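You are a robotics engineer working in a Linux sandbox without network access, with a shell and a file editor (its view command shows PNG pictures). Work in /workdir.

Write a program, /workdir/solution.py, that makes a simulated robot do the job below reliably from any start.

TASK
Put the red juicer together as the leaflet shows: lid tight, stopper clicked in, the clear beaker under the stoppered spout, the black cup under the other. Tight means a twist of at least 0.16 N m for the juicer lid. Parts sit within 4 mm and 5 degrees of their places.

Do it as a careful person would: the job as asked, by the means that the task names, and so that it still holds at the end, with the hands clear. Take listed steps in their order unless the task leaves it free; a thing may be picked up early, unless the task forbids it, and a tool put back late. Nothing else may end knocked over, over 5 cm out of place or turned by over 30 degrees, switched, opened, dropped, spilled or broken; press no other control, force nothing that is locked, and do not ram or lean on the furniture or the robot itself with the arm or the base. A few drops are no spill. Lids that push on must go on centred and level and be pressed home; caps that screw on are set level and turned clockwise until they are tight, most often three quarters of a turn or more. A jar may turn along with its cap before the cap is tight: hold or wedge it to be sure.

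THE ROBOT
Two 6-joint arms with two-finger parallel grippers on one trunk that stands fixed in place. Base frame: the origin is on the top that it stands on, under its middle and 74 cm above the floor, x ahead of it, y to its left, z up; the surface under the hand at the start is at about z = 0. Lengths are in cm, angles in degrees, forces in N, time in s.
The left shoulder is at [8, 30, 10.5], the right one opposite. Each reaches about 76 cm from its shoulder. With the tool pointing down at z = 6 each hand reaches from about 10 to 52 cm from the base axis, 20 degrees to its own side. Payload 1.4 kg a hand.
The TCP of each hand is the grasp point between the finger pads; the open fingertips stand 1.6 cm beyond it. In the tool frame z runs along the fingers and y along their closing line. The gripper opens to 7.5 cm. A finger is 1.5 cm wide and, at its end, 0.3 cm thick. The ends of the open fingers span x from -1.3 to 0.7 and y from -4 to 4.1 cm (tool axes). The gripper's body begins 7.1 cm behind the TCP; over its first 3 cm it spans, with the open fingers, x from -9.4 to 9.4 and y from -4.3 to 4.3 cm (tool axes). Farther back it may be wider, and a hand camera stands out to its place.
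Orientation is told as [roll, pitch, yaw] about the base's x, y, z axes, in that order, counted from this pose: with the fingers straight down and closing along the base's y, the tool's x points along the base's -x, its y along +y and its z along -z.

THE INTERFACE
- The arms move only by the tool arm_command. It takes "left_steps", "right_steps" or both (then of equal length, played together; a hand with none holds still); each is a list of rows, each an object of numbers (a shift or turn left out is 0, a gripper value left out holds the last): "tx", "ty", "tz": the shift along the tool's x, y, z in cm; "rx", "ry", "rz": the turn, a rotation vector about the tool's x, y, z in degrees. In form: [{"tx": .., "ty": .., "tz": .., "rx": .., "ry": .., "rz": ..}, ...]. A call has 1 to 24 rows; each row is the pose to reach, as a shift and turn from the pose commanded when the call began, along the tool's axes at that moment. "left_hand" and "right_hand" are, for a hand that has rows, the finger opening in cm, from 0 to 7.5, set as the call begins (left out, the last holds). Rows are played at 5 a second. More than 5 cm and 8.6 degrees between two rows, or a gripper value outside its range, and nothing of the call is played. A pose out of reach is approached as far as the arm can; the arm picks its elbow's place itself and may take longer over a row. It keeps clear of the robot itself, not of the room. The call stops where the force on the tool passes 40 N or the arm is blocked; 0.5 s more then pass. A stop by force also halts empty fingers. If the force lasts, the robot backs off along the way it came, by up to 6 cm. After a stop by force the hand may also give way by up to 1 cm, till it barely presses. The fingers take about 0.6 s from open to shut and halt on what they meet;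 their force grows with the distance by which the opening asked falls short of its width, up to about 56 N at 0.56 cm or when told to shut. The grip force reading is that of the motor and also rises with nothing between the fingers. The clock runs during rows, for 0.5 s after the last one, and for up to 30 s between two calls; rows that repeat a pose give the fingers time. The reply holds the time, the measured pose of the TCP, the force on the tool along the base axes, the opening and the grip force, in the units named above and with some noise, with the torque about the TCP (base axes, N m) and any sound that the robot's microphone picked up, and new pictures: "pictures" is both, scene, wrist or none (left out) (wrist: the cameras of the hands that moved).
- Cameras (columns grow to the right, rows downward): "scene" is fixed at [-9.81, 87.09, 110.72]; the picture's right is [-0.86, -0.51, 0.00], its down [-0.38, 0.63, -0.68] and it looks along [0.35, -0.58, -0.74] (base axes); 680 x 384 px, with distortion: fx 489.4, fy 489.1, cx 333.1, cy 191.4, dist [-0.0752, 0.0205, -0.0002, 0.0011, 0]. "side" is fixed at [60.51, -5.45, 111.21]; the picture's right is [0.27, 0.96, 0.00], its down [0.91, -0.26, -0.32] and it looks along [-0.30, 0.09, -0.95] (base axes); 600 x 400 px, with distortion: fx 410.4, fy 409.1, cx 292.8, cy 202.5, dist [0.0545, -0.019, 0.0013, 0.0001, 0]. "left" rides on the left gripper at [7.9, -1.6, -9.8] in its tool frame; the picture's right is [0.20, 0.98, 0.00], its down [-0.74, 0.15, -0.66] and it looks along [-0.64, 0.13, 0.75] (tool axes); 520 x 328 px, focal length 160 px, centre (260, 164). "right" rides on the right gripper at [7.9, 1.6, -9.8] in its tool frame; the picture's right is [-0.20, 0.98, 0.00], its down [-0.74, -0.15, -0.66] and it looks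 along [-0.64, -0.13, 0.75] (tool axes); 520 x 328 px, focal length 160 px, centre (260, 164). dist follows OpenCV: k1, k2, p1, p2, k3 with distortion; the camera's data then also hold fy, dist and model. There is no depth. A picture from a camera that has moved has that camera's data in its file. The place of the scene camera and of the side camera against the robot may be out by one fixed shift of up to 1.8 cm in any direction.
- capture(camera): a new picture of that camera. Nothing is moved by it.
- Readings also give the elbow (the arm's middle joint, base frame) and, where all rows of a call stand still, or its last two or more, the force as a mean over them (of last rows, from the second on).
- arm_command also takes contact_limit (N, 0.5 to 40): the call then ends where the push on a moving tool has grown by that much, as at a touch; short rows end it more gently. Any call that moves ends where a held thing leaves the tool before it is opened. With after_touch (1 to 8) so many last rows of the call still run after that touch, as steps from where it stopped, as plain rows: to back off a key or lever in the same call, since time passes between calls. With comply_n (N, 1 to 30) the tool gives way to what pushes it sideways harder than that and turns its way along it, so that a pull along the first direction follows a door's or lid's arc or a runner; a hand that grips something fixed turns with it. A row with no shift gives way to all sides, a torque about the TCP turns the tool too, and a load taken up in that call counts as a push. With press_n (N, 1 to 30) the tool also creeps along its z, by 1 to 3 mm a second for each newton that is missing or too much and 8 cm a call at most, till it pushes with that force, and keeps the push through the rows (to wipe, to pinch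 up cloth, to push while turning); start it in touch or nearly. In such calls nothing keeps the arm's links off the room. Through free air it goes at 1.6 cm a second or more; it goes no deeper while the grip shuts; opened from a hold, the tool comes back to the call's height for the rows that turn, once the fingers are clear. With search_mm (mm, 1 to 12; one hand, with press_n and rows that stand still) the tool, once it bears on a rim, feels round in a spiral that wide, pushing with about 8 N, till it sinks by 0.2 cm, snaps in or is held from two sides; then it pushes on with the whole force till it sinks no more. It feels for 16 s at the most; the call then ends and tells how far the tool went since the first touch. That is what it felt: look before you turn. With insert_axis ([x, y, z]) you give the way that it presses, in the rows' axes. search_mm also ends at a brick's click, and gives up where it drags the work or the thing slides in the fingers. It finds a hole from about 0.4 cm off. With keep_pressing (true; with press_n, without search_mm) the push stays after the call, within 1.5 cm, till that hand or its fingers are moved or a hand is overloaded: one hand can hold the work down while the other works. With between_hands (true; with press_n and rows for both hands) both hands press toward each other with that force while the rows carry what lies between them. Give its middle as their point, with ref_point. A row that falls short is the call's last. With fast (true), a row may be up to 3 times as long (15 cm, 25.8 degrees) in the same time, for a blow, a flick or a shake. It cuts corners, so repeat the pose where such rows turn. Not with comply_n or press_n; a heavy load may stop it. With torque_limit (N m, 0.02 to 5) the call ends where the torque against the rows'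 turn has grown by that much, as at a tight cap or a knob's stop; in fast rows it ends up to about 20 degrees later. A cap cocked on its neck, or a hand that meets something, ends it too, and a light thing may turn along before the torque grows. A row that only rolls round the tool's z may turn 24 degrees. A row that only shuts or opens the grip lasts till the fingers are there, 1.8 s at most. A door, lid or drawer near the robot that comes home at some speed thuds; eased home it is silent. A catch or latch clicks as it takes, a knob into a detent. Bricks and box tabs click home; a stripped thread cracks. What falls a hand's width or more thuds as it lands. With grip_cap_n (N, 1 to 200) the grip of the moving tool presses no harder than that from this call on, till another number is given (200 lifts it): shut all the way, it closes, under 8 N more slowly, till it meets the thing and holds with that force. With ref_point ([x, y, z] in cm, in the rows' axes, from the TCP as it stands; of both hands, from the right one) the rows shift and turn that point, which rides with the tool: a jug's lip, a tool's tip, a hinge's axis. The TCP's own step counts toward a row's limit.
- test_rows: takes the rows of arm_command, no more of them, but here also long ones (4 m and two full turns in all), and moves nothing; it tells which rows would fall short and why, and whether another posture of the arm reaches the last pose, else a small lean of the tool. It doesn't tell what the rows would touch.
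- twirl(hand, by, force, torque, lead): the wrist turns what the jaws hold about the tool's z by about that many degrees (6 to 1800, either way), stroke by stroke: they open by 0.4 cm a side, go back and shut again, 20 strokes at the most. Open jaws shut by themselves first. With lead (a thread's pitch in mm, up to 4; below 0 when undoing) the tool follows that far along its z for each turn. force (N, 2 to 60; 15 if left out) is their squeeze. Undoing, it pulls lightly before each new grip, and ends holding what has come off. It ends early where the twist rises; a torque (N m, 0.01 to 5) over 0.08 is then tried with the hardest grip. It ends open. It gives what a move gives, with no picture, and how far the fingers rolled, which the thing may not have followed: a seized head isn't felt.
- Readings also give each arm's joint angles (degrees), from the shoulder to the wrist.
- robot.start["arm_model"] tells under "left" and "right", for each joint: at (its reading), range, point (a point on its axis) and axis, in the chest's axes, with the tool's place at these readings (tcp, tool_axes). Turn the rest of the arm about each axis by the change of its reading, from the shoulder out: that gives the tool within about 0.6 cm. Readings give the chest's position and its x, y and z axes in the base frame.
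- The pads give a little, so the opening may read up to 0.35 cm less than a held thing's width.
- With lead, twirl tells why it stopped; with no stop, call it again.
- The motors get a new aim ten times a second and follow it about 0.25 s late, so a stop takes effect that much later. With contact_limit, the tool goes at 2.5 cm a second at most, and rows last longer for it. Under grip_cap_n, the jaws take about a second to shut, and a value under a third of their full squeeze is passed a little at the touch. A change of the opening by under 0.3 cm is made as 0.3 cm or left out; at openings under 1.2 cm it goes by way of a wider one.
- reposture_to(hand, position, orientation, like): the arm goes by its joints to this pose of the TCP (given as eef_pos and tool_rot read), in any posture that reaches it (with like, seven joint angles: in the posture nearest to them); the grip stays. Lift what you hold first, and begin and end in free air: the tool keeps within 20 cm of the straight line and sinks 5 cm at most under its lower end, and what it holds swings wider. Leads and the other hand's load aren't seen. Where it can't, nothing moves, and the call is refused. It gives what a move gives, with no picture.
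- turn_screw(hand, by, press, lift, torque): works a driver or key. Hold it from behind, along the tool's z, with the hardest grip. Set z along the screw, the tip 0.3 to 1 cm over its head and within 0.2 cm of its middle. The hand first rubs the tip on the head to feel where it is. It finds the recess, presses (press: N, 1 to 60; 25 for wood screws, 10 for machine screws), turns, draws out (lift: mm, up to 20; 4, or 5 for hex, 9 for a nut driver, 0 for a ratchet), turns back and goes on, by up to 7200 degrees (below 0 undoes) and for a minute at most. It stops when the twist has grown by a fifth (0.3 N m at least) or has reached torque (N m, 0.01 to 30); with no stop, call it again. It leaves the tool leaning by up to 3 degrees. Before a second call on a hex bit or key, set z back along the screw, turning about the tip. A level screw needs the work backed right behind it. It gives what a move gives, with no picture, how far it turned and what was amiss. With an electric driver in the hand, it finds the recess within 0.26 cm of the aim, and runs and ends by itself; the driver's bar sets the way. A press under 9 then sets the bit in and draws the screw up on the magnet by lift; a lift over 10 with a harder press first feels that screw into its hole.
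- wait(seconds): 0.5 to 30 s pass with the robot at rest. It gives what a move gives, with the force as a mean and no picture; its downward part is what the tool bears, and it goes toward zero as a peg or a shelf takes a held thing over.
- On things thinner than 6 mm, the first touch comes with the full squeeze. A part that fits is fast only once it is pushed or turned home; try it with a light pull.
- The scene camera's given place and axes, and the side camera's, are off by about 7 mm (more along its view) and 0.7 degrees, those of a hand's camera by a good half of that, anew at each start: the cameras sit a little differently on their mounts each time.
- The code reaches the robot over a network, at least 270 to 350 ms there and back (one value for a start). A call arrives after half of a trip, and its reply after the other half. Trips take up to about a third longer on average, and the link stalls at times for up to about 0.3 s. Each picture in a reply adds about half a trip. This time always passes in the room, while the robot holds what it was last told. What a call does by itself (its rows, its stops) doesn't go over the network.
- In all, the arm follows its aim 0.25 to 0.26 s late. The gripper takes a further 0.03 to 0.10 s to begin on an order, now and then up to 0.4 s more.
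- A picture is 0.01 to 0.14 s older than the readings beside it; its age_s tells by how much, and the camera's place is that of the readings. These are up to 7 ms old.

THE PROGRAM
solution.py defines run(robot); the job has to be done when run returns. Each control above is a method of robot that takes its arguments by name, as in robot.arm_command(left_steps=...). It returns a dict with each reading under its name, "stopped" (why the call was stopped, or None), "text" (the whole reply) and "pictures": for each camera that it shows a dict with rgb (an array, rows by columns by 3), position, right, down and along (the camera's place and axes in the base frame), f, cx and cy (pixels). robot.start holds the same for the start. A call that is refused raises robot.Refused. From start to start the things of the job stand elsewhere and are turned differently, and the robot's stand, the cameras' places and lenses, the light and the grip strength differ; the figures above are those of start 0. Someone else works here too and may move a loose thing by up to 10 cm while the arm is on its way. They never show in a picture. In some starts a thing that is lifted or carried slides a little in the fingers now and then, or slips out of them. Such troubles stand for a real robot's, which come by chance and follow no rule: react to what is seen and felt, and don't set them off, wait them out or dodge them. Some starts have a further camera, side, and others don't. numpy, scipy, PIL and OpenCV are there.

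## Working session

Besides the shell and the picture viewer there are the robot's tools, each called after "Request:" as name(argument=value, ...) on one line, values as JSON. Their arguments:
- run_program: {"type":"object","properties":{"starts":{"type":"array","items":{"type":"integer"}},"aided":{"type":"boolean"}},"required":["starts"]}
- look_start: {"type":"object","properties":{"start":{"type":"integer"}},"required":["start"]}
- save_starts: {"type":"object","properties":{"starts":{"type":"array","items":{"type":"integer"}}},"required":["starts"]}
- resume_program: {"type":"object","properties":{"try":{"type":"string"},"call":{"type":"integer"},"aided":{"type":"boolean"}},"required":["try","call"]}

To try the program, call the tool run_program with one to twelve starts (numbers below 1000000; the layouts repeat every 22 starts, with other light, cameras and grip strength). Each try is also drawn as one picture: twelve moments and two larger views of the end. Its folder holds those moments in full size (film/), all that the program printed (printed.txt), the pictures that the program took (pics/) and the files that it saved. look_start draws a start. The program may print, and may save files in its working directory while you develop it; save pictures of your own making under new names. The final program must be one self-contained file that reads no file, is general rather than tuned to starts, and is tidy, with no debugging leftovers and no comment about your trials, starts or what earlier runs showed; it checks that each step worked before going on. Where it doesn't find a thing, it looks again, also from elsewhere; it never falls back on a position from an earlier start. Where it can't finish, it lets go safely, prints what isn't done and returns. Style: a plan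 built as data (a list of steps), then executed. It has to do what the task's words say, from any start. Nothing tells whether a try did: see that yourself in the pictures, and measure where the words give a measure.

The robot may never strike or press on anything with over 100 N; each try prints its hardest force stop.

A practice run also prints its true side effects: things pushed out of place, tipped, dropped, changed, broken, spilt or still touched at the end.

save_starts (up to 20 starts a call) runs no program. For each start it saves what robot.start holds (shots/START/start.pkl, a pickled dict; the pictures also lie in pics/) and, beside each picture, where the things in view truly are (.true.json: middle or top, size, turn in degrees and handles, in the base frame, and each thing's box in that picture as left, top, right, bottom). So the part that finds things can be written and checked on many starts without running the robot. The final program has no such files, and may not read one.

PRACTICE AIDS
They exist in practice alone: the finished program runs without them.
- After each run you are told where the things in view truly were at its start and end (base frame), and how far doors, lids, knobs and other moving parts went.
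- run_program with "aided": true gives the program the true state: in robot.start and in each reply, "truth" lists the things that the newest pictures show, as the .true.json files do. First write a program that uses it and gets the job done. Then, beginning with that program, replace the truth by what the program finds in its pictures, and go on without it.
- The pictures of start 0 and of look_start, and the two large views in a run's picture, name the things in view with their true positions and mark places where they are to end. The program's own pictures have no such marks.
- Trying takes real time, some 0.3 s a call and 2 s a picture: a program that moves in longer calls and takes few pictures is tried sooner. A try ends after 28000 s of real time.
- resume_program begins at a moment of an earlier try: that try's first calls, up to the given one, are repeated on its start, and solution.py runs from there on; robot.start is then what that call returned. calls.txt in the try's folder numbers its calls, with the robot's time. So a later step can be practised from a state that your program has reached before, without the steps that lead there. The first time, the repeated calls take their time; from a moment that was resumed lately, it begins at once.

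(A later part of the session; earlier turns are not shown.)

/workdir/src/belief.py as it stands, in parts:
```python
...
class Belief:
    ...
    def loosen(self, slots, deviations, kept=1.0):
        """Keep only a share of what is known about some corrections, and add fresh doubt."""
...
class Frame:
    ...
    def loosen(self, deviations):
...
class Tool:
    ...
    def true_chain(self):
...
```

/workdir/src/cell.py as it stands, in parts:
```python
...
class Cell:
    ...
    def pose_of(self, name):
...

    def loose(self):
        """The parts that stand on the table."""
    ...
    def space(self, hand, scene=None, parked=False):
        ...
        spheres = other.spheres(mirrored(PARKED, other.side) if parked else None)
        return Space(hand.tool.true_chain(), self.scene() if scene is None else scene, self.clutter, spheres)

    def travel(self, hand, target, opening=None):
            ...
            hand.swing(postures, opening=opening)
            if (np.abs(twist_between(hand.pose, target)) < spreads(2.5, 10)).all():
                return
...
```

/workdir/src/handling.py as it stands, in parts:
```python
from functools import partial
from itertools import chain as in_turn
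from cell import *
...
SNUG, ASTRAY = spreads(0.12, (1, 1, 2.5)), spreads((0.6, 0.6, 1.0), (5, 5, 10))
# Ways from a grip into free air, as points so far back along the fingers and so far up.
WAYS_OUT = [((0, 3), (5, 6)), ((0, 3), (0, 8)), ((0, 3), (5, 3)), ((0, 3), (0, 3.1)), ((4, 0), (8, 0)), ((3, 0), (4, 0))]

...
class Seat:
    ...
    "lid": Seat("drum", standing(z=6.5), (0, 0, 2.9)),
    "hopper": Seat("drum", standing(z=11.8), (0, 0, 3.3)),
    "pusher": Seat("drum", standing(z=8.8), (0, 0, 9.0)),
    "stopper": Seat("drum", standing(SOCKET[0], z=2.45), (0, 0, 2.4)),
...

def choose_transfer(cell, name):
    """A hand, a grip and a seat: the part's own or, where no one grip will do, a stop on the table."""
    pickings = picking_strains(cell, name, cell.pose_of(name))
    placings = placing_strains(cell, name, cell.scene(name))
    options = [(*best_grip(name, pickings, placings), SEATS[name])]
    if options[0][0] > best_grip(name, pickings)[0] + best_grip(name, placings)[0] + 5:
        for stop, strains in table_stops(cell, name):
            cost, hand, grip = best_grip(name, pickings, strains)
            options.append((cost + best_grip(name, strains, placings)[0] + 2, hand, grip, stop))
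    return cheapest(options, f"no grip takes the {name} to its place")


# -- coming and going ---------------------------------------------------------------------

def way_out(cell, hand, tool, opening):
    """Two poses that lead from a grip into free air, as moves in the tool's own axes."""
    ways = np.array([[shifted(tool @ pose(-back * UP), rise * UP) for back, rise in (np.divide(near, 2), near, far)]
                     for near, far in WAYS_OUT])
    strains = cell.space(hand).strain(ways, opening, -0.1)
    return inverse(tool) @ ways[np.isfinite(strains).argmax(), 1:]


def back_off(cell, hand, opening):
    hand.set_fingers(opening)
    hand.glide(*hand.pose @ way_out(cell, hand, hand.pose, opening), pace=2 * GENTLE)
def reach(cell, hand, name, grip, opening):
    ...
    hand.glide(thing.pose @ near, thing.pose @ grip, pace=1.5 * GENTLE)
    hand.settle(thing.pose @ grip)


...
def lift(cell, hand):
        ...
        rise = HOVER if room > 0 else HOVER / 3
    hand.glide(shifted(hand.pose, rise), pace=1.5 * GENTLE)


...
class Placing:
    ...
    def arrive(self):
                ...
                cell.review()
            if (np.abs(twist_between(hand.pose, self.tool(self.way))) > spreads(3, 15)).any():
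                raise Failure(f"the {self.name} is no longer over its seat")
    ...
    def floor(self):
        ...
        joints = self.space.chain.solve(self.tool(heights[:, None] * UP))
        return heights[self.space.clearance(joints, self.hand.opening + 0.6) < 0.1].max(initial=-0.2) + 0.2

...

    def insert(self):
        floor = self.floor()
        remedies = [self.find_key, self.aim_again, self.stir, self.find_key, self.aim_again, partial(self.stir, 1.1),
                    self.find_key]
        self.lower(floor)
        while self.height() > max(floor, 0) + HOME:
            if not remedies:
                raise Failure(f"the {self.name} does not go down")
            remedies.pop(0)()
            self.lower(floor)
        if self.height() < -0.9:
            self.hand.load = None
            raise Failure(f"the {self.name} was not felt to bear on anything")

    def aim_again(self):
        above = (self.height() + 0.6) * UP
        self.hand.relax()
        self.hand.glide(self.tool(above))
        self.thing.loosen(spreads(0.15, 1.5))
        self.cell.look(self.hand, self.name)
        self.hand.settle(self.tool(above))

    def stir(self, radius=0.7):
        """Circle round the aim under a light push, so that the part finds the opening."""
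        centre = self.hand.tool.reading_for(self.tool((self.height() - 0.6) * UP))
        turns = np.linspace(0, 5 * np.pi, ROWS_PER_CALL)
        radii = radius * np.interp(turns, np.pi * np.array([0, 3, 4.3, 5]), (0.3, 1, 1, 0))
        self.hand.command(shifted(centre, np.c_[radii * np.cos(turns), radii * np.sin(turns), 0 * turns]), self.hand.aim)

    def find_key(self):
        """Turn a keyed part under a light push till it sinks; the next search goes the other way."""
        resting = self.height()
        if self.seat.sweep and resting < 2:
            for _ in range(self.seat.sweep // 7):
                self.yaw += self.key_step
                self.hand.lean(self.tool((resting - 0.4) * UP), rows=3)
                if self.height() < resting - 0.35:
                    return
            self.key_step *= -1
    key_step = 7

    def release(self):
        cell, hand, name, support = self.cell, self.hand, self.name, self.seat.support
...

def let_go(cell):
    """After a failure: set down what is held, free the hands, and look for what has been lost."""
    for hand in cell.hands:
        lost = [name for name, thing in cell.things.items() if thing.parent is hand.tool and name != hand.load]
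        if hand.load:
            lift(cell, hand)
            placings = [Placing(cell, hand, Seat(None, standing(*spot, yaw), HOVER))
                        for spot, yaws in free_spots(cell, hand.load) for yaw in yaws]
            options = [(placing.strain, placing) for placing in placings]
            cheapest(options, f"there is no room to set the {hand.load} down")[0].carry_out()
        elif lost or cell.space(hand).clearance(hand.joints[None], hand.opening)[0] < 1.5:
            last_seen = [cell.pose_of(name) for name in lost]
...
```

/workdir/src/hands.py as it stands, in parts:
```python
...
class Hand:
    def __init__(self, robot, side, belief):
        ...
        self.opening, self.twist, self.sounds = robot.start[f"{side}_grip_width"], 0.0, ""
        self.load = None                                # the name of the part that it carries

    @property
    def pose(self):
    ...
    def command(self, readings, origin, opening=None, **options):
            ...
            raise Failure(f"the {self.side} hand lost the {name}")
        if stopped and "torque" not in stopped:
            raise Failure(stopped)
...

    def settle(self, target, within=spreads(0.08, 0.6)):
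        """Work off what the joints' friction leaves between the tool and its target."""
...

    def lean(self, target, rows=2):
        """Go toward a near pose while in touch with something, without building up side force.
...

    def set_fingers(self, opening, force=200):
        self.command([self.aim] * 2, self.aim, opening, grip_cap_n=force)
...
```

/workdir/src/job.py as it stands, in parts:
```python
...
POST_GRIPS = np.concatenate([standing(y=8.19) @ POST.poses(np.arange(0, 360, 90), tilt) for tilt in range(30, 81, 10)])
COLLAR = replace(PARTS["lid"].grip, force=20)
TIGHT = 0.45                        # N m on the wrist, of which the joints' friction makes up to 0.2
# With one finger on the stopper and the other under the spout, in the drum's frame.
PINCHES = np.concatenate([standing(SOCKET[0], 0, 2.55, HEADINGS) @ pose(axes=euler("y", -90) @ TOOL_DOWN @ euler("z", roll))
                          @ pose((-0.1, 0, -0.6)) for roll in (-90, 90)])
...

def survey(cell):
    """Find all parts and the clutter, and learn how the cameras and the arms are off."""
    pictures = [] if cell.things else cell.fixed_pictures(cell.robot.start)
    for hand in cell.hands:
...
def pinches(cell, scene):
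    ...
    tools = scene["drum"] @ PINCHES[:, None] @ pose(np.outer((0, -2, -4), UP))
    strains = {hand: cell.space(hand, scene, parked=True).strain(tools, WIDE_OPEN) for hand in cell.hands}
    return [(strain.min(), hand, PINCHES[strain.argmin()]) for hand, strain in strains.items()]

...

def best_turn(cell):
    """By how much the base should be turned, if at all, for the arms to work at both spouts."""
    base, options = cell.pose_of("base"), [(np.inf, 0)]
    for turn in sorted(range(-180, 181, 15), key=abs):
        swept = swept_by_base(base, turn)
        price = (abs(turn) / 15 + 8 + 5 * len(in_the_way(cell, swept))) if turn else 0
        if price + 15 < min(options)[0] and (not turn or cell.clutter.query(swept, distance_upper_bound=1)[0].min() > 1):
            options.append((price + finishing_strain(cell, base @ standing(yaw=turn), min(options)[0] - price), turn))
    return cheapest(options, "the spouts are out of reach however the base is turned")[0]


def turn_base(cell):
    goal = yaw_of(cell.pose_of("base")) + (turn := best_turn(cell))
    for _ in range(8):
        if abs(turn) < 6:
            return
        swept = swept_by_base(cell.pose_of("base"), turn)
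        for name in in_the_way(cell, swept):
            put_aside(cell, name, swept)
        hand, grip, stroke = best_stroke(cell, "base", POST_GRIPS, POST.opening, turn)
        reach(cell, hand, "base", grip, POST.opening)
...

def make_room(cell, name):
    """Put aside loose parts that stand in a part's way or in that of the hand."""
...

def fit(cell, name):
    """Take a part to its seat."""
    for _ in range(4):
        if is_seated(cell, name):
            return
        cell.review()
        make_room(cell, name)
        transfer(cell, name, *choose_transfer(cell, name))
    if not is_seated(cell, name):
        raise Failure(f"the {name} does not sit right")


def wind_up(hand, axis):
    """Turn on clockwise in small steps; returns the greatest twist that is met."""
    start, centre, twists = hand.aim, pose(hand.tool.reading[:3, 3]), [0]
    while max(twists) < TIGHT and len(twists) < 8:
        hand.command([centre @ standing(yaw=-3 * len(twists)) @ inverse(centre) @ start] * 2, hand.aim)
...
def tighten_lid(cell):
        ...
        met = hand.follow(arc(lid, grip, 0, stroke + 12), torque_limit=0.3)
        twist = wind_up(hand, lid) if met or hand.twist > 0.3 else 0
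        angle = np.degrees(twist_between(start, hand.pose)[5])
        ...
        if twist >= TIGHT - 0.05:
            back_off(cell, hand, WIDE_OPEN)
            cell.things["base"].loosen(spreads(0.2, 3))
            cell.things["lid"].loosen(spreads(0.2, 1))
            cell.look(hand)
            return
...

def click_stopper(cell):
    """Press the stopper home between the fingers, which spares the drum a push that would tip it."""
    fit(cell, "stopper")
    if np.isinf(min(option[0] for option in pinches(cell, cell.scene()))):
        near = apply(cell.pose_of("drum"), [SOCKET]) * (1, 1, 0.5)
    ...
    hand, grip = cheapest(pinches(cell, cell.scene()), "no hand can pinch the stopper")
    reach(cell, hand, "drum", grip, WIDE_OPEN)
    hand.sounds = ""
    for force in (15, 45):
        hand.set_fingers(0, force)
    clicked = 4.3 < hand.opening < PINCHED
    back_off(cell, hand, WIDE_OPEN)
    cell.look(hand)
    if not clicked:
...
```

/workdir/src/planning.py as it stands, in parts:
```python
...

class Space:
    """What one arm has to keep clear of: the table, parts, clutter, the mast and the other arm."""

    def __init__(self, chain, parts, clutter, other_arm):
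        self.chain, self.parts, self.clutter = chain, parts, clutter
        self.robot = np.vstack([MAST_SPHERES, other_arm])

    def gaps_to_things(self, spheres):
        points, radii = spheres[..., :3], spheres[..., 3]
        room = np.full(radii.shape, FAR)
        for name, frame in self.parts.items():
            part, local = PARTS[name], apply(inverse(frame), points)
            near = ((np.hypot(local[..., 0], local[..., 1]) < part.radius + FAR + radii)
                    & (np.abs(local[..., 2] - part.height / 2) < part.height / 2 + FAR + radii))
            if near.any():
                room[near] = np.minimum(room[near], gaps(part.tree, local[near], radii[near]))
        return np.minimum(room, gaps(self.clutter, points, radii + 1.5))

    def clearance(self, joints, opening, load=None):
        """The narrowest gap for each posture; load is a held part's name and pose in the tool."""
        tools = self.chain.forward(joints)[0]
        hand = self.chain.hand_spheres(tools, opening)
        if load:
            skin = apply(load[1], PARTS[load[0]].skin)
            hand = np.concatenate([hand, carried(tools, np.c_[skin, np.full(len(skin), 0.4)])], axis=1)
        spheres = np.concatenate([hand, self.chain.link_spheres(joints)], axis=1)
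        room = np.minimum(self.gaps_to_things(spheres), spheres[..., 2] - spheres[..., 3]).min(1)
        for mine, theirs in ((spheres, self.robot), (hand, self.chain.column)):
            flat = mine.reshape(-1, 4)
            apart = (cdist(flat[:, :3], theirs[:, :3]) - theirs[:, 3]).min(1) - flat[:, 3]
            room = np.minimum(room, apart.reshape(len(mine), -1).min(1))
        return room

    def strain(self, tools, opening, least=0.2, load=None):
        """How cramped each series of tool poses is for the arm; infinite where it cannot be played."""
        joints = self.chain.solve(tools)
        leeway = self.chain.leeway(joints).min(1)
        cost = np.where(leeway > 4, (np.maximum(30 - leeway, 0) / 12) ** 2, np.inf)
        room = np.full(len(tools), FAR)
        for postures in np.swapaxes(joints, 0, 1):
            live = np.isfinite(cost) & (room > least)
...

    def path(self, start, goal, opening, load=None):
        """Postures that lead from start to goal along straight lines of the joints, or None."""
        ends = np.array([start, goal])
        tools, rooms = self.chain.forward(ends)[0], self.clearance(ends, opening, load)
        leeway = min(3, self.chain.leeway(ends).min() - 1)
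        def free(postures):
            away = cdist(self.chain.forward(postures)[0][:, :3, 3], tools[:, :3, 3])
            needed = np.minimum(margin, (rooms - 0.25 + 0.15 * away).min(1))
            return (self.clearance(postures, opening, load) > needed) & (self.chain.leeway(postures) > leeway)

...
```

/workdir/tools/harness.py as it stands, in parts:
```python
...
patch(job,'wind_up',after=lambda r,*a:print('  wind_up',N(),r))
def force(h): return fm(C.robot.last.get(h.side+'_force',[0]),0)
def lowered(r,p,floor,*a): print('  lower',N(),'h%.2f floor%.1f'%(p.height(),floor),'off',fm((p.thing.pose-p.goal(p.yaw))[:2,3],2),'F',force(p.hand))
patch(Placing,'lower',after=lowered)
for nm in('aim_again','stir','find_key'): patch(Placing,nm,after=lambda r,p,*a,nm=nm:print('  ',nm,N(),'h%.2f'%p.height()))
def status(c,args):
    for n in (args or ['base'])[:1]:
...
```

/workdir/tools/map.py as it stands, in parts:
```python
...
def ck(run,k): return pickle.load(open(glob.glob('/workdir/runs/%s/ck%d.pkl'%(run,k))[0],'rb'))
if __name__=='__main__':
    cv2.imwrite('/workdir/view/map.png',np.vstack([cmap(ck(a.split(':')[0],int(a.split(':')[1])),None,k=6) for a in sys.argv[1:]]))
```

View /workdir/view/map.png

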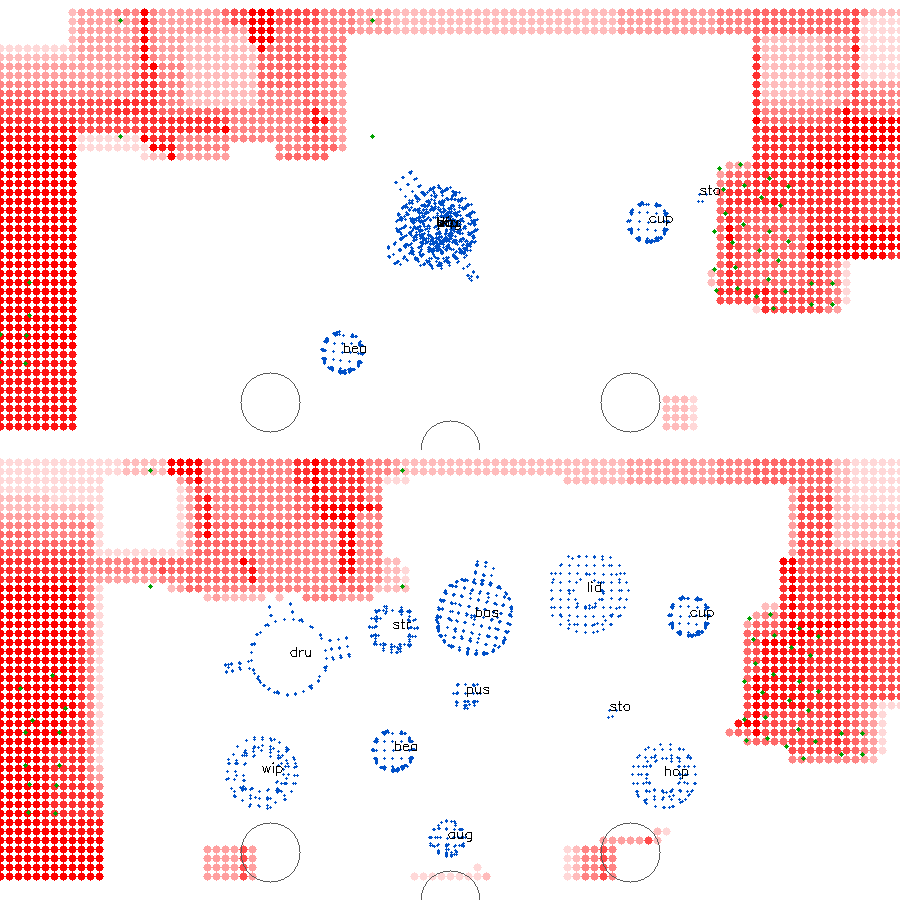

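```bash
cd /workdir && cat > tools/ed.py <<'E'
def sub(p,a,b):
    p='/workdir/'+p;s=open(p).read();assert s.count(a)==1,(p,s.count(a),a[:80]);open(p,'w').write(s.replace(a,b))
def between(p,a,b,new):
    """replace from the start of a up to (not including) b; b=None: to the end"""
    p='/workdir/'+p;s=open(p).read();assert s.count(a)==1,(p,s.count(a),a[:80]);i=s.index(a);j=s.index(b,i+1) if b else len(s);open(p,'w').write(s[:i]+new+s[j:])
E
tools/py - <<'E'
from ed import *
between('src/planning.py','class Space:','    def path(self','''class Space:
    """What one arm has to keep clear of: the table, parts, clutter, the mast and the other arm."""

    def __init__(self, chain, parts, clutter, other_arm, mishaps):
        self.chain, self.parts, self.clutter, self.mishaps = chain, parts, clutter, mishaps
        self.robot = np.vstack([MAST_SPHERES + (0, 0, 0, 1), other_arm + (0, 0, 0, 3)])

    def gaps_to_things(self, spheres):
        """For each set of spheres, its narrowest gap to the clutter and to each part."""
        points, radii = spheres[..., :3], spheres[..., 3]
        rooms = [gaps(self.clutter, points, radii + 1.2).min(-1)]
        for name, frame in self.parts.items():
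            part, local, room = PARTS[name], apply(inverse(frame), points), np.full(radii.shape, FAR)
            near = ((np.hypot(local[..., 0], local[..., 1]) < part.radius + FAR + radii)
                    & (np.abs(local[..., 2] - part.height / 2) < part.height / 2 + FAR + radii))
            if near.any():
                room[near] = gaps(part.tree, local[near], radii[near])
            rooms.append(room.min(-1))
        return np.minimum(np.stack(rooms, axis=-1), FAR)

    def clearances(self, joints, opening, load=None):
        """For each posture, the gap to each obstacle; load is a held part's name and pose in the tool."""
        tools = self.chain.forward(joints)[0]
        hand = self.chain.hand_spheres(tools, opening)
        if load:
            skin = apply(load[1], PARTS[load[0]].skin)
            hand = np.concatenate([hand, carried(tools, np.insert(skin, 3, 0.4, axis=1))], axis=1)
        spheres = np.concatenate([hand, self.chain.link_spheres(joints)], axis=1)
        rooms = [(spheres[..., 2] - spheres[..., 3]).min(1)]
        for mine, theirs in ((spheres, self.robot), (hand, self.chain.column)):
            flat = mine.reshape(-1, 4)
            apart = (cdist(flat[:, :3], theirs[:, :3]) - theirs[:, 3]).min(1) - flat[:, 3]
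            rooms.append(apart.reshape(len(mine), -1).min(1))
        return np.c_[np.minimum(np.transpose(rooms), FAR), self.gaps_to_things(spheres)]

    def strain(self, tools, opening, least=0.2, load=None):
        """How cramped each series of tool poses is for the arm; infinite where it cannot be played."""
        joints = self.chain.solve(tools)
        leeway = self.chain.leeway(joints).min(1)
        cost = np.where(leeway > 4, (np.maximum(30 - leeway, 0) / 12) ** 2, np.inf)
        for mishap in self.mishaps:
            apart = ((tools - mishap)[..., :3, :] * (3, 3, 3, 0.25)) ** 2
            cost += 5 * np.exp(-apart.sum((-1, -2)).min(1) / 2)
        rooms = np.full((len(tools), len(self.parts) + 4), FAR)
        for postures in np.swapaxes(joints, 0, 1):
            live = np.isfinite(cost) & (rooms.min(1) > least)
            if live.any():
                rooms[live] = np.minimum(rooms[live], self.clearances(postures[live], opening, load))
        cramp = (1.5 / np.maximum(rooms + 0.1, 0.1) - 1.5 / (FAR + 0.1)).sum(1)
        return np.where(rooms.min(1) > least, cost + cramp, np.inf)

''')
sub('src/planning.py','''self.clearance(ends, opening, load)''','''self.clearances(ends, opening, load)''')
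sub('src/planning.py','''            needed = np.minimum(margin, (rooms - 0.25 + 0.15 * away).min(1))
            return (self.clearance(postures, opening, load) > needed) & (self.chain.leeway(postures) > leeway)''','''            needed = np.minimum(margin, (rooms - 0.25 + 0.15 * away[..., None]).min(1))
            return (self.clearances(postures, opening, load) > needed).all(1) & (self.chain.leeway(postures) > leeway)''')
sub('src/cell.py','self.clutter, spheres)','self.clutter, spheres,\n                     hand.mishaps)')
sub('src/hands.py','''        self.load = None                                # the name of the part that it carries
''','''        self.load = None                                # the name of the part that it carries
        self.mishaps = []                               # poses at which a step has failed
''')
sub('src/hands.py','''if stopped and "torque" not in stopped:''','''if stopped and not options.keys() & {"torque_limit", "search_mm"}:''')
sub('src/hands.py','''    def set_fingers(self''','''    def feel_round(self, millimetres):
        """Press down lightly and spiral outward till the held part sinks."""
        self.command([self.aim] * 2, self.aim, press_n=4, search_mm=millimetres, insert_axis=(-self.pose[2, :3]).tolist())
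        self.aim = self.tool.reading

    def set_fingers(self''')
# handling
sub('src/handling.py','''WAYS_OUT = [((0, 3), (5, 6)), ((0, 3), (0, 8)), ((0, 3), (5, 3)), ((0, 3), (0, 3.1)), ((4, 0), (8, 0)), ((3, 0), (4, 0))]''',
'''WAYS_OUT = {((0, 3), (0, 3.1)): 3, ((0, 3), (5, 6)): 0, ((0, 3), (0, 8)): 1, ((0, 3), (5, 3)): 1.5,
            ((4, 0), (8, 0)): 2, ((3, 0), (4, 0)): 4}''')
sub('src/handling.py','''as points so far back along the fingers and so far up.''','''as points so far back along the fingers and so far up, and their costs.''')
sub('src/handling.py','''Seat("drum", standing(z=11.8), (0, 0, 3.3))''','''Seat("lid", standing(z=5.5), (0, 0, 3.3))''')
sub('src/handling.py','''Seat("drum", standing(z=8.8), (0, 0, 9.0))''','''Seat("lid", standing(z=2.5), (0, 0, 9.0))''')
between('src/handling.py','def choose_transfer','# -- coming and going','''def choose_transfer(cell, name):
    """A hand, a grip and a seat: the part's own or, where no one grip will do, a stop on the table."""
    pickings = picking_strains(cell, name, cell.pose_of(name))
    placings = placing_strains(cell, name, cell.scene(name))
    options = [(*best_grip(name, pickings, placings), SEATS[name])]
    if options[0][0] > best_grip(name, pickings)[0] + best_grip(name, placings)[0] + 5:
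        for stop, strains in table_stops(cell, name):
            cost, hand, grip = best_grip(name, pickings, strains)
            options.append((cost + best_grip(name, strains, placings)[0] + 2, hand, grip, stop))
    return cheapest(options, f"no grip takes the {name} to its place")


''')
between('src/handling.py','def way_out(cell','def back_off','''def way_out(cell, hand, tool, opening):
    """Two poses that lead from a grip into free air, as moves in the tool's own axes."""
    ways = np.array([[shifted(tool @ pose(-back * UP), rise * UP)
                      for back, rise in (np.divide(near, 2), near, np.add(near, far) / 2, far)] for near, far in WAYS_OUT])
    space = cell.space(hand)
    strains = space.strain(ways[:, :2], opening, -0.1) + space.strain(ways[:, 2:], opening, 0.3)
    return inverse(tool) @ ways[np.argmin(strains + list(WAYS_OUT.values())), 1::2]


''')
sub('src/handling.py','''    hand.settle(thing.pose @ grip)
''','''    if not hand.settle(thing.pose @ grip):
        raise Failure(f"the {hand.side} hand does not get to the {name}")
''')
between('src/hands.py','    def settle(self','    def lean(','''    def settle(self, target):
        """Work off what the joints' friction leaves between the tool and a target; returns whether it is near."""
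        for _ in range(3):
            if not self.is_at(target, spreads(0.08, 0.6)):
                self.follow([target])
        self.aim = self.tool.reading
        return self.is_at(target, spreads(0.55, 4))

    def is_at(self, target, within):
        return (np.abs(twist_between(self.pose, target)) < within).all()

''')
sub('src/cell.py','''(np.abs(twist_between(hand.pose, target)) < spreads(2.5, 10)).all()''','''hand.is_at(target, spreads(2.5, 10))''')
sub('src/handling.py','''(np.abs(twist_between(hand.pose, self.tool(self.way))) > spreads(3, 15)).any()''','''not hand.is_at(self.tool(self.way), spreads(3, 15))''')
sub('src/handling.py','''    hand.glide(shifted(hand.pose, rise), pace=1.5 * GENTLE)
''','''    target = shifted(hand.pose, rise)
    for _ in range(3):
        if hand.pose[2, 3] < target[2, 3] - 0.25 - 0.4 * (rise[2] == HOVER[2]):
            hand.glide(target, pace=1.5 * GENTLE)
''')
sub('src/handling.py','''self.space.clearance(joints, self.hand.opening + 0.6) < 0.1]''','''self.space.clearances(joints, self.hand.opening + 0.6).min(1) < 0.1]''')
between('src/handling.py','    def insert(self):','    def release(self):','''    def insert(self):
        floor = self.floor()
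        self.lower(floor)
        for attempt in range(7):
            if self.height() < max(floor, 0) + HOME:
                break
            if self.seat.sweep and self.height() < 2:
                self.find_key(5 * (-1) ** attempt)
            elif attempt % 2:
                self.aim_again()
            else:
                self.hand.relax()
                self.hand.feel_round(5 + attempt / 2)
            self.lower(floor)
        if self.height() > max(floor, 0) + HOME:
            raise Failure(f"the {self.name} does not go down")
        if self.height() < -0.9:
            self.hand.load = None
            raise Failure(f"the {self.name} was not felt to bear on anything")

    def aim_again(self):
        above = (self.height() + 0.6) * UP
        self.hand.relax()
        self.hand.glide(self.tool(above))
        self.thing.loosen(spreads(0.15, 1.5))
        self.cell.look(self.hand, self.name)
        self.hand.settle(self.tool(above))

    def find_key(self, step):
        """Turn a keyed part under a light push till it sinks, then back to the middle of its play."""
        resting = self.height()
        for _ in range(self.seat.sweep // abs(step)):
            self.yaw += step
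            self.hand.lean(self.tool((resting - 0.6) * UP), rows=3)
            if self.height() < resting - 0.2:
                self.yaw = yaw_of(inverse(self.goal(0)) @ self.thing.pose) - step / 2
                return

''')
between('src/handling.py','def let_go(cell):','            placings = [','''def let_go(cell):
    """After a failure: set down what is held, free the hands, and look for what has been lost."""
    for hand in cell.hands:
        hand.mishaps.append(hand.pose)
        lost = [name for name, thing in cell.things.items() if thing.parent is hand.tool and name != hand.load]
        spheres = hand.tool.true_chain().hand_spheres(hand.pose, hand.opening)
        if hand.load:
            hand.relax()
            lift(cell, hand)
''')
sub('src/handling.py','''cell.space(hand).clearance(hand.joints[None], hand.opening)[0] < 1.5:''','''cell.space(hand).gaps_to_things(spheres).min() < 1:''')
sub('src/handling.py','''def let_go(cell):''','''def with_room(cell, choose, places):
    """What choose() returns, once the loose parts near some places that make it fail are put aside."""
    def works_without(names):
        view = copy.copy(cell)
        view.things = {name: thing for name, thing in cell.things.items() if name not in names}
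        with suppress(Failure):
            return choose(view)

    if choice := works_without([]):
        return choice
    distances = {name: cdist(places[:, :2], cell.pose_of(name)[None, :2, 3]).min() for name in cell.loose()}
    near = sorted((name for name, distance in distances.items() if 1 < distance < 28 and name != "base"), key=distances.get)
    if near and works_without(near):
        blockers = near
        for name in reversed(near):
            if works_without(fewer := [other for other in blockers if other != name]):
                blockers = fewer
        for name in blockers:
            put_aside(cell, name, np.vstack([keep_free(cell), *(place + disc(14) for place in places)]))
    return choose(cell)


def disc(radius):
    return np.vstack([circle(ring_radius, 0, 2) for ring_radius in np.arange(radius, 0, -3.0)])


def keep_free(cell):
    """Points that cover the ground around the base."""
    return apply(cell.pose_of("base"), disc(19))


def let_go(cell):''')
sub('src/handling.py','from functools import partial\n','from contextlib import suppress\nfrom functools import partial\n')
between('src/job.py','def make_room','def wind_up','''def fit(cell, name):
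    """Take a part to its seat."""
    for _ in range(4):
        if is_seated(cell, name):
            return
        cell.review()
        for other in in_the_way(cell, corridor(name, cell.scene(name))):
            if other != name:
                put_aside(cell, other, keep_free(cell))
        ends = np.array([cell.pose_of(name), SEATS[name].pose(cell.scene())])[:, :3, 3]
        transfer(cell, name, *with_room(cell, partial(choose_transfer, name=name), ends))
    if not is_seated(cell, name):
        raise Failure(f"the {name} does not sit right")


''')
between('src/job.py','    if np.isinf(min(option[0] for option in pinches(cell, cell.scene()))):','    reach(cell, hand, "drum"','''    hand, grip = with_room(cell, best_pinch, cell.pose_of("stopper")[None, :3, 3])
''')
sub('src/job.py','''def click_stopper(cell):''','''def best_pinch(cell):
    return cheapest(pinches(cell, cell.scene()), "no hand can pinch the stopper")


def click_stopper(cell):''')
sub('src/job.py','def wind_up(hand, axis):','def wind_up(hand):')
sub('src/job.py','wind_up(hand, lid)','wind_up(hand)')
sub('src/job.py','force=20)','force=28)')
sub('src/job.py','TIGHT = 0.45  ','TIGHT = 0.5   ')
sub('src/job.py','''            cell.things["lid"].loosen(spreads(0.2, 1))
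''','''            cell.put("lid", "drum", shifted(SEATS["lid"].pose(cell.scene()), -0.2 * UP), SNUG)
''')
between('src/job.py','def best_turn(cell):','def turn_base','''def best_turn(cell):
    """By how much the base should be turned, if at all, for the arms to work at both spouts."""
    base, alone = cell.pose_of("base"), cell.less(set(cell.things) - {"base"})
    options = [(finishing_strain(cell, base, np.inf), 0)]
    for turn in sorted({*range(-180, 181, 15)} - {0}, key=abs):
        swept = swept_by_base(base, turn)
        price = abs(turn) / 15 + 8 + 5 * len(in_the_way(cell, swept))
        if price + 10 < min(options)[0] and cell.clutter.query(swept, distance_upper_bound=1)[0].min() > 1:
            with suppress(Failure):
                post_stroke(alone, 10 * np.sign(turn))
                options.append((price + finishing_strain(cell, base @ standing(yaw=turn), min(options)[0] - price), turn))
    return cheapest(options, "the spouts are out of reach however the base is turned")[0]


def post_stroke(cell, angle):
    return best_stroke(cell, "base", POST_GRIPS, POST.opening, angle)


''')
sub('src/job.py','''best_stroke(cell, "base", POST_GRIPS, POST.opening, turn)''','''with_room(cell, partial(post_stroke, angle=turn), cell.pose_of("base")[None, :3, 3])''')
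sub('src/handling.py','''        view = copy.copy(cell)
        view.things = {name: thing for name, thing in cell.things.items() if name not in names}
        with suppress(Failure):
            return choose(view)
''','''        with suppress(Failure):
            return choose(cell.less(names))
''')
sub('src/cell.py','''    def loose(self):''','''    def less(self, names):
        """The cell as it would be without some loose parts."""
        rest = copy.copy(self)
        rest.things = {name: thing for name, thing in self.things.items() if name not in names}
        return rest

    def loose(self):''')
sub('tools/harness.py',"for nm in('aim_again','stir','find_key')","for nm in('aim_again','find_key')")
sub('tools/harness.py',"def status(c,args):","""patch(Hand,'feel_round',after=lambda r,h,mm:print('  feel',N(),mm,[(k,v) for k,v in C.robot.last.items() if not k.startswith(('left_','right_','chest','time','text','truth','pict','left j','right j')) and v]))
import fcntl,ctypes,gc
LOCK=[]
def lock(c,*a):
    while not c.step and not LOCK:
        for k in range(2):
            f=open('/tmp/survey%d.lock'%k,'w')
            try: fcntl.flock(f,fcntl.LOCK_EX|fcntl.LOCK_NB);LOCK.append(f);return
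            except OSError: f.close()
        time.sleep(1)
patch(Cell,'find',lock)
def status(c,args):
    gc.collect();ctypes.CDLL('libc.so.6').malloc_trim(0)
    while LOCK: LOCK.pop().close()""")
E
grep -n "clearance(" src/*.py tools/feas.py; cat > tools/feas.py <<'E'
from dev import *
from job import *
import handling
class R: pass
def truth_cell(k):
    d,T=load(k);r=R();r.start=d;c=Cell(r)
    for n,F in true_poses(T.values()).items(): c.put(n,None,F,spreads(.05,.5))
    c.clutter=cKDTree(true_clutter(T.values()))
    for h in c.hands: h.tool.errors[:]=0;h.tool.reading=h.tool.chain.forward(mirrored(PARKED,h.side))[0]
    return c
o=''
def fake(c,n,h,g,st):
    global o
    o+=' %s:%s%.0f%s'%(n[:3],h.side[0],180-tilt_of(g),'' if st.on else '>(%.0f,%.0f)'%tuple(st.local[:2,3]));c.put(n,st.support,st.pose(c.scene()),SNUG)
import job
def play(c,first=1):
    global o
    handling.transfer=job.transfer=fake;Cell.review=lambda c:None;t0=time.process_time();o=''
    try:
        if first<=1:
            t=best_turn(c);o+=' turn %d t%.0f'%(t,time.process_time()-t0)
            while abs(t)>5:
                sw=swept_by_base(c.pose_of('base'),t)
                for n in in_the_way(c,sw): put_aside(c,n,sw)
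                h,g,s=with_room(c,partial(post_stroke,angle=t),c.pose_of('base')[None,:3,3]);o+=' %s%.0f'%(h.side[0],s);t-=s;c.put('base',None,c.pose_of('base')@standing(yaw=s),SNUG)
        for n in SEATS:
            fit(c,n)
            if n=='lid' and first<=7:
                h,g,s=best_stroke(c,'lid',np.concatenate([COLLAR.poses(HEADINGS,tilt) for tilt in range(45,81,5)]),7.5,-90);o+=' [%s%.0f/%.0f]'%(h.side[0],180-tilt_of(g),s)
            if n=='stopper': h,g=with_room(c,best_pinch,c.pose_of('stopper')[None,:3,3]);o+=' [%s]'%h.side[0]
    except Failure as e: o+=' FAIL '+str(e)
    return o+' t%.0f'%(time.process_time()-t0)
if __name__=='__main__':
  for a in sys.argv[1:]:
    if ':' in a:
        import harness;run,k=a.split(':');c=pickle.load(open('/workdir/runs/%s/ck%s.pkl'%(run,k),'rb'));harness.C=c
        for h in c.hands: h.__dict__.setdefault('mishaps',[])
        print(a,play(c,int(k)),flush=True)
    else:
        c=truth_cell(int(a))
        print(a,play(c) if len(c.things)==11 else 'missing',flush=True)
E
(tools/py tools/feas.py 0 1 2 3 4 5 6 7 8 9 10 > /tmp/f1.txt 2>&1 &  tools/py tools/feas.py 11 12 13 14 15 16 17 18 19 20 21 > /tmp/f2.txt 2>&1; wait); cat /tmp/f1.txt /tmp/f2.txt
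```

```text
0  turn 30 t7 r30 dru:l60 wip:l55 str:r55 aug:r60 lid:r55 [r70/-90] hop:r60 pus:r70 sto:l50 [l] bea:l50 cup:r40 t17
1  turn 0 t2 dru:l15>(22,56) dru:l45 wip:l40 str:l50 aug:l55 lid:r55 [l65/-90] hop:l55 pus:l65 sto:r35 [l] bea:r50 cup:r30>(28,-18) cup:l45 t21
2  turn 0 t2 dru:l60 wip:l50 str:l55 aug:l65 lid:l60 [l70/-90] hop:l60 pus:l70 sto:l45 [r] bea:l50 cup:r30>(38,-12) cup:l60 t13
3  turn -90 t29 r-72 r-18 dru:l20>(40,56) dru:l45 wip:l40 str:l45 aug:l55 lid:l45 [l65/-90] hop:l55 pus:l60 sto:r50 [r] bea:l50 cup:l45 t40
4  turn 105 t18 r76 r10 FAIL no grip turns the base t18
5  turn 0 t1 dru:r50 wip:r50 str:r50 aug:l55>(38,2) aug:r60 lid:r55 [r65/-90] hop:r55 pus:r65 sto:l50 [l] bea:l50 cup:r40 t13
6  turn 0 t3 dru:l60 wip:r55 str:r55 aug:r60 lid:r55 [l70/-90] hop:l60 pus:r65 sto:l45 [r] bea:l50 cup:r55 t13
7  turn 0 t2 dru:l40>(32,66) dru:l40 wip:l40 str:l45 aug:l55 lid:l45 [l60/-90] hop:l55 pus:l60 sto:l50 [l] bea:l50 cup:r45 t13
8  turn 0 t3 dru:r55 wip:r50 str:r50 aug:r60 lid:r55 [r65/-90] hop:r55 pus:r65 sto:r10>(24,-6) sto:l50 [l] bea:l50 cup:r40 t16
9  turn 0 t2 dru:l40 wip:l40 str:l40 aug:l55 lid:l45 [l60/-90] hop:l55 pus:l60 sto:l50 [l] bea:l50 cup:l45 t9
10  turn 0 t1 dru:l15>(34,30) dru:l50 wip:l50 str:l55 aug:l60 lid:l55 [l65/-90] hop:l60 pus:l65 sto:r45 [r] bea:r50 cup:r35>(30,-6) cup:l45 t18
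11  turn 0 t3 dru:l20>(26,60) dru:l40 wip:l40 str:l45 aug:l55 lid:l45 [l60/-90] hop:l55 pus:l55 sto:l50 bea:l20>(20,58) [l] bea:l50 cup:l45 t20
12  turn 0 t2 dru:l40 wip:l40 str:l45 aug:l55 lid:l55 [l60/-90] hop:l55 pus:l60 sto:l50 [r] bea:l50 cup:r40 t11
13  turn 0 t2 dru:l40 wip:l45 str:l45 aug:l55 lid:l55 [l65/-90] hop:l55 pus:l60 sto:l50 [l] bea:l50 cup:l40 t8
14  turn -90 t26 l-81 r-9 dru:l55 wip:l40 str:l45 aug:l55 lid:l45 [l60/-90] hop:l55 pus:l60 sto:r50 [r] bea:l50 cup:l45 t33
15  turn 0 t2 dru:r50 wip:r50 str:r45 aug:r50 lid:r45 [r65/-90] hop:r55 pus:r55 sto:r45>(26,-30) sto:l50 [l] bea:l50 cup:r45 t12
16  turn -60 t11 r-43 r-17 dru:l20>(40,44) dru:l60 wip:l55 str:l55 aug:l65 lid:l60 [l75/-90] hop:l60 pus:l70 sto:r50 [l] bea:l50 cup:r30>(36,0) cup:l45 t25
17  turn 15 t8 r15 dru:l20>(38,50) dru:l55 wip:l50 str:l55 aug:l60 lid:r60 [l70/-90] hop:l60 pus:l70 sto:r50 [r] bea:r50 cup:r60 t19
18  turn 0 t2 dru:l20>(24,-8) dru:r50 wip:r55 str:r55 aug:r60 lid:r55 [r65/-90] hop:r55 pus:l70 sto:r50 [r] bea:r50 cup:r45 t15
19  turn 0 t3 dru:r45 wip:r45 str:r45 aug:r55 lid:r50 [r65/-90] hop:r55 pus:r65 sto:l50 [l] bea:l50 cup:r40 t12
20  turn -120 t36 l-74 l-46 dru:l50>(20,-18) dru:l45 wip:l40 str:l45 aug:l55 lid:l45 [l60/-90] hop:l55 pus:l55 sto:l50 [r] bea:l50 cup:l35 t49
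21  turn 0 t3 dru:l25>(28,60) dru:l40 wip:l50 str:l45 aug:l45 lid:l45 [l65/-90] hop:l55 pus:l60 sto:r50 [r] bea:l50 cup:l40 t17
```

```bash
cd /workdir && cat > /tmp/a.py <<'E'
from feas import *
for k in map(int,sys.argv[1:]):
    c=truth_cell(k);B=c.pose_of('base');out=[]
    for t in range(-120,121,15):
        whole,names=assembled(B@standing(yaw=t)),['base',*SEATS]
        v=[min(o[0] for o in pinches(c,{n:whole[n] for n in names[:-2]}))]
        for name in ("stopper", "beaker", "cup", "drum"):
            if np.isinf(sum(v)): break
            v.append(best_grip(name, placing_strains(c, name, {k: whole[k] for k in names[:names.index(name)]}))[0]+20*(c.clutter.query(corridor(name, whole))[0].min()<1.5))
        out.append('%d:'%t+('/'.join('%.0f'%x for x in v) if np.isfinite(sum(v)) else 'x%d'%len(v)))
    print(k,'%.0f'%yaw_of(B),' '.join(out))
E
(tools/py /tmp/a.py 0 3 4 17 > /tmp/f1.txt 2>&1 &  tools/py /tmp/a.py 14 16 20 > /tmp/f2.txt 2>&1; wait); cat /tmp/f1.txt /tmp/f2.txt
```

```text
0 -102 -120:x2 -105:x2 -90:x1 -75:x1 -60:x1 -45:x1 -30:3/14/31/2/1 -15:2/8/25/2/1 0:3/5/22/2/1 15:3/4/2/2/1 30:2/3/2/2/1 45:2/3/2/2/1 60:3/3/2/3/1 75:3/3/2/4/1 90:3/3/2/6/1 105:3/3/2/9/1 120:x4
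3 179 -120:2/4/2/2/1 -105:2/4/2/2/1 -90:2/5/2/2/1 -75:2/8/2/2/1 -60:x2 -45:x2 -30:x2 -15:x2 0:x2 15:x1 30:x1 45:x2 60:5/12/2/2/1 75:4/9/2/2/1 90:5/7/2/2/1 105:7/5/2/2/1 120:10/4/2/2/1
4 176 -120:x4 -105:3/3/2/25/2 -90:2/4/2/22/2 -75:2/6/2/2/2 -60:2/9/2/2/2 -45:x2 -30:x2 -15:x1 0:x1 15:x1 30:x1 45:x1 60:3/12/30/2/2 75:3/7/26/2/2 90:3/5/22/2/2 105:2/4/2/2/2 120:2/3/2/2/2
17 77 -120:2/3/2/3/1 -105:2/3/2/4/1 -90:3/3/2/6/1 -75:3/3/2/10/1 -60:x4 -45:x4 -30:x4 -15:3/3/2/23/1 0:3/3/2/22/1 15:3/4/2/2/1 30:2/6/2/2/1 45:2/9/2/2/1 60:x2 75:x2 90:x1 105:x1 120:x1
14 -177 -120:3/3/2/2/1 -105:2/3/2/2/1 -90:2/4/2/2/1 -75:2/5/2/2/1 -60:2/8/2/2/1 -45:2/14/3/2/1 -30:x2 -15:x2 0:x2 15:x1 30:x2 45:5/12/2/2/1 60:4/9/2/2/1 75:5/7/2/2/1 90:x1 105:x1 120:5/3/3/2/1
16 130 -120:x4 -105:2/4/2/7/2 -90:2/4/2/5/2 -75:2/4/2/3/2 -60:2/5/2/2/2 -45:2/7/2/2/2 -30:2/11/2/2/2 -15:x2 0:x2 15:x2 30:x2 45:x1 60:x2 75:x2 90:x2 105:x2 120:2/11/2/2/2
20 -160 -120:2/5/2/2/1 -105:2/7/2/2/1 -90:2/10/2/2/1 -75:2/14/2/2/1 -60:x2 -45:x2 -30:x1 -15:x1 0:x1 15:x1 30:x1 45:x2 60:4/11/2/2/1 75:3/8/2/2/1 90:5/6/2/2/1 105:6/4/2/2/1 120:x1
```

```bash
cd /workdir && tools/py - <<'E'
from ed import *
between('src/job.py','def best_turn(cell):','def post_stroke','''def can_turn(cell, start, end):
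    """Whether a hand could turn the base on by its post, once the loose parts are out of the way."""
    before = cell.pose_of("base") @ standing(yaw=start)
    tools = before @ standing(yaw=np.array([0, end - start])) @ POST_GRIPS[:, None]
    return (cell.clutter.query(swept_by_base(before, end - start), distance_upper_bound=1)[0].min() > 1
            and any(np.isfinite(cell.space(hand, {}, parked=True).strain(tools, POST.opening, 0.8)
                                + cell.space(hand, {"base": before}, parked=True).strain(tools[:, :1], POST.opening)).any()
                    for hand in cell.hands))


def best_turn(cell):
    """By how much the base should be turned, if at all, for the arms to work at both spouts."""
    base, steps = cell.pose_of("base"), [-15, 15]
    options = [(finishing_strain(cell, base, np.inf), 0)]
    for count in range(1, 13):
        steps = [step for step in steps if 8 + 1.5 * count + 11 < min(options)[0]
                 and can_turn(cell, step * (count - 1), step * count)]
        for turn in np.multiply(steps, count):
            price = 8 + 1.5 * count + 5 * len(in_the_way(cell, swept_by_base(base, turn)))
            options.append((price + finishing_strain(cell, base @ standing(yaw=turn), min(options)[0] - price), turn))
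    return cheapest(options, "the spouts are out of reach however the base is turned")[0]


''')
E
(tools/py tools/feas.py 0 3 4 020_start0:1 020_start12:10 > /tmp/f1.txt 2>&1 &  tools/py tools/feas.py 14 16 20 020_start1:10 > /tmp/f2.txt 2>&1; wait); cat /tmp/f1.txt /tmp/f2.txt
```

```text
0  turn 15 t5 r8 r8 dru:l60 wip:l55 str:r55 aug:r60 lid:r55 [r70/-90] hop:r60 pus:r70 sto:l50 [l] bea:l50 cup:r40 t15
3  turn -90 t21 r-72 r-18 dru:l20>(40,56) dru:l45 wip:l40 str:l45 aug:l55 lid:l45 [l65/-90] hop:l55 pus:l60 sto:r50 [r] bea:l50 cup:l45 t32
4  turn -75 t14 l-75 dru:l20>(38,50) dru:l60 wip:l55 str:l55 aug:l65 lid:r60 [r75/-90] hop:l60 pus:l70 sto:r50 [r] bea:r50 cup:r55 t29
020_start0:1  turn 0 t6 dru:l60 wip:l50 str:l55 aug:l65 lid:l65 [l75/-90] hop:l60 pus:l70 sto:l50 [l] bea:l50 cup:r55 t14
020_start12:10  sto:l50 FAIL no hand can pinch the stopper t1
14  turn -75 t19 l-75 dru:l55 wip:l40 str:l45 aug:l50 lid:l45 [l65/-90] hop:l55 pus:l60 sto:r50 [r] bea:l50 cup:l45 t28
16  turn -60 t7 r-43 r-17 dru:l20>(40,44) dru:l60 wip:l55 str:l55 aug:l65 lid:l60 [l75/-90] hop:l60 pus:l70 sto:r50 [l] bea:l50 cup:r30>(36,0) cup:l45 t20
20  turn 75 t21 l75 dru:l40 wip:l40 str:l45 aug:l55 lid:l45 [l60/-90] hop:l55 pus:l55 sto:l50 [l] bea:l50 cup:l40 t27
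 aside #420 cup
020_start1:10  cup:r30>(32,-24) sto:r45 [l] bea:r50 cup:l50 t10
```

```bash
cd /workdir && cat > /tmp/a.py <<'E'
from map import *
c=ck('020_start12',10)
for h in c.hands: h.mishaps=[]
c.put('stopper','drum',SEATS['stopper'].pose(c.scene()),SNUG);sc=c.scene();print(list(sc))
tools=sc['drum']@PINCHES[:,None]@pose(np.outer((0,-2,-4),UP))
for h in c.hands:
    sp=c.space(h,sc,parked=True);J=sp.chain.solve(tools);lee=sp.chain.leeway(J).min(1)
    for i in np.flatnonzero(lee>-6):
        r=sp.clearances(J[i],7.5).min(0);print(h.side,i,'lee%.0f'%lee[i],fm(J[i,0],0),(['table','robot','col','clutter']+list(sc))[r.argmin()],'%.1f'%r.min())
print(h.tool.chain.limits)
E
tools/py /tmp/a.py
```

```text
['hopper', 'lid', 'base', 'pusher', 'auger', 'wiper', 'strainer', 'drum', 'cup', 'beaker', 'stopper']
left 4 lee-5 (-26 -2 165 -72 21 90) beaker -0.2
left 5 lee1 (-24 -10 171 -71 33 90) beaker -0.4
left 6 lee-5 (-20 -21 177 -66 47 90) beaker -0.4
left 11 lee-4 (40 -25 178 -62 157 90) drum -1.1
left 45 lee-2 (45 -14 174 -69 142 -90) lid -0.7
left 46 lee5 (48 -5 168 -72 155 -90) lid -1.1
left 47 lee-4 (49 2 161 -72 165 -89) wiper -1.6
right 9 lee3 (-78 65 54 -28 19 89) robot -2.7
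right 10 lee14 (-77 56 71 -36 29 90) robot -0.8
right 11 lee25 (-76 50 83 -43 41 90) drum -1.3
right 12 lee26 (-74 45 93 -47 52 90) wiper -2.0
right 13 lee26 (-72 41 100 -51 65 90) wiper -2.1
right 14 lee26 (-69 38 105 -53 78 90) wiper -2.0
right 15 lee26 (-65 36 109 -55 92 90) wiper -2.0
right 16 lee26 (-61 36 109 -55 106 90) wiper -2.0
right 17 lee26 (-57 37 108 -55 120 90) drum -3.2
right 18 lee26 (-53 39 105 -53 134 90) drum -3.4
right 19 lee16 (-50 42 99 -51 147 90) drum -3.3
right 20 lee4 (-48 46 91 -47 159 90) drum -3.4
right 44 lee-5 (-76 50 82 -41 10 -91) lid -0.4
right 45 lee6 (-75 45 92 -47 22 -91) lid -0.7
right 46 lee19 (-72 41 100 -50 35 -90) lid -1.1
right 47 lee30 (-69 38 105 -53 48 -90) wiper -1.6
right 48 lee29 (-65 36 108 -55 62 -90) drum -2.1
right 49 lee28 (-61 36 109 -55 76 -90) drum -3.4
right 50 lee28 (-57 37 108 -55 90 -90) drum -3.2
right 51 lee29 (-53 38 105 -53 103 -90) drum -3.2
right 52 lee30 (-50 41 99 -51 117 -90) drum -3.4
right 53 lee30 (-48 46 92 -47 129 -90) drum -3.4
right 54 lee23 (-46 51 82 -42 141 -90) drum -3.4
right 55 lee12 (-45 57 69 -36 152 -90) drum -3.6
right 56 lee1 (-44 66 52 -28 162 -90) drum -3.1
[[-173.  148.]
 [ -88.  118.]
 [   2.  175.]
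 [ -88.   88.]
 [   2.  178.]
 [-118.  118.]]
```

```bash
cd /workdir && tools/py - <<'E'
from ed import *
between('src/job.py','PINCHES = np.concatenate','\n\ndef survey','''PINCHES = np.concatenate([standing(SOCKET[0], 0, 2.55, HEADINGS) @ pose(axes=euler("y", dip - 90) @ TOOL_DOWN @ euler("z", roll))
                          @ pose((-0.1, 0, dip / 60 - 0.6)) for roll in (-90, 90) for dip in (0, 11, 22)])
PINCHED = (4.3, 5.5)                # how wide spout and stopper are between the fingers
''')
sub('src/job.py','''    strains = {hand: cell.space(hand, scene, parked=True).strain(tools, WIDE_OPEN) for hand in cell.hands}
''','''    strains = {hand: cell.space(hand, scene, parked=True).strain(tools, WIDE_OPEN) + 12 * PINCHES[:, 2, 2] ** 2
               for hand in cell.hands}
''')
between('src/job.py','    hand.sounds = ""\n','    back_off(cell, hand, WIDE_OPEN)\n    cell.look(hand)\n    if not clicked','''    hand.sounds = ""
    for force in (15, 45, 200):
        if "snap" not in hand.sounds:
            hand.set_fingers(0, force)
    clicked = PINCHED[0] < hand.opening < PINCHED[1]
''')
sub('tools/harness.py',"def force(h)","patch(job,'best_pinch',after=lambda r,c:print('  pinch',N(),r[0].side,'dip%.0f'%(tilt_of(r[1])-90),'heading%.0f'%np.degrees(np.arctan2(r[1][1,2],r[1][0,2]))))\npatch(Hand,'set_fingers',after=lambda r,h,o,f=0:o==0 and C.step==10 and print('  fingers',N(),f,h.opening))\ndef force(h)")
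E
tools/py tools/feas.py 020_start12:10
```

```text
020_start12:10  sto:l50 [l] bea:l50 cup:r35 t4
```

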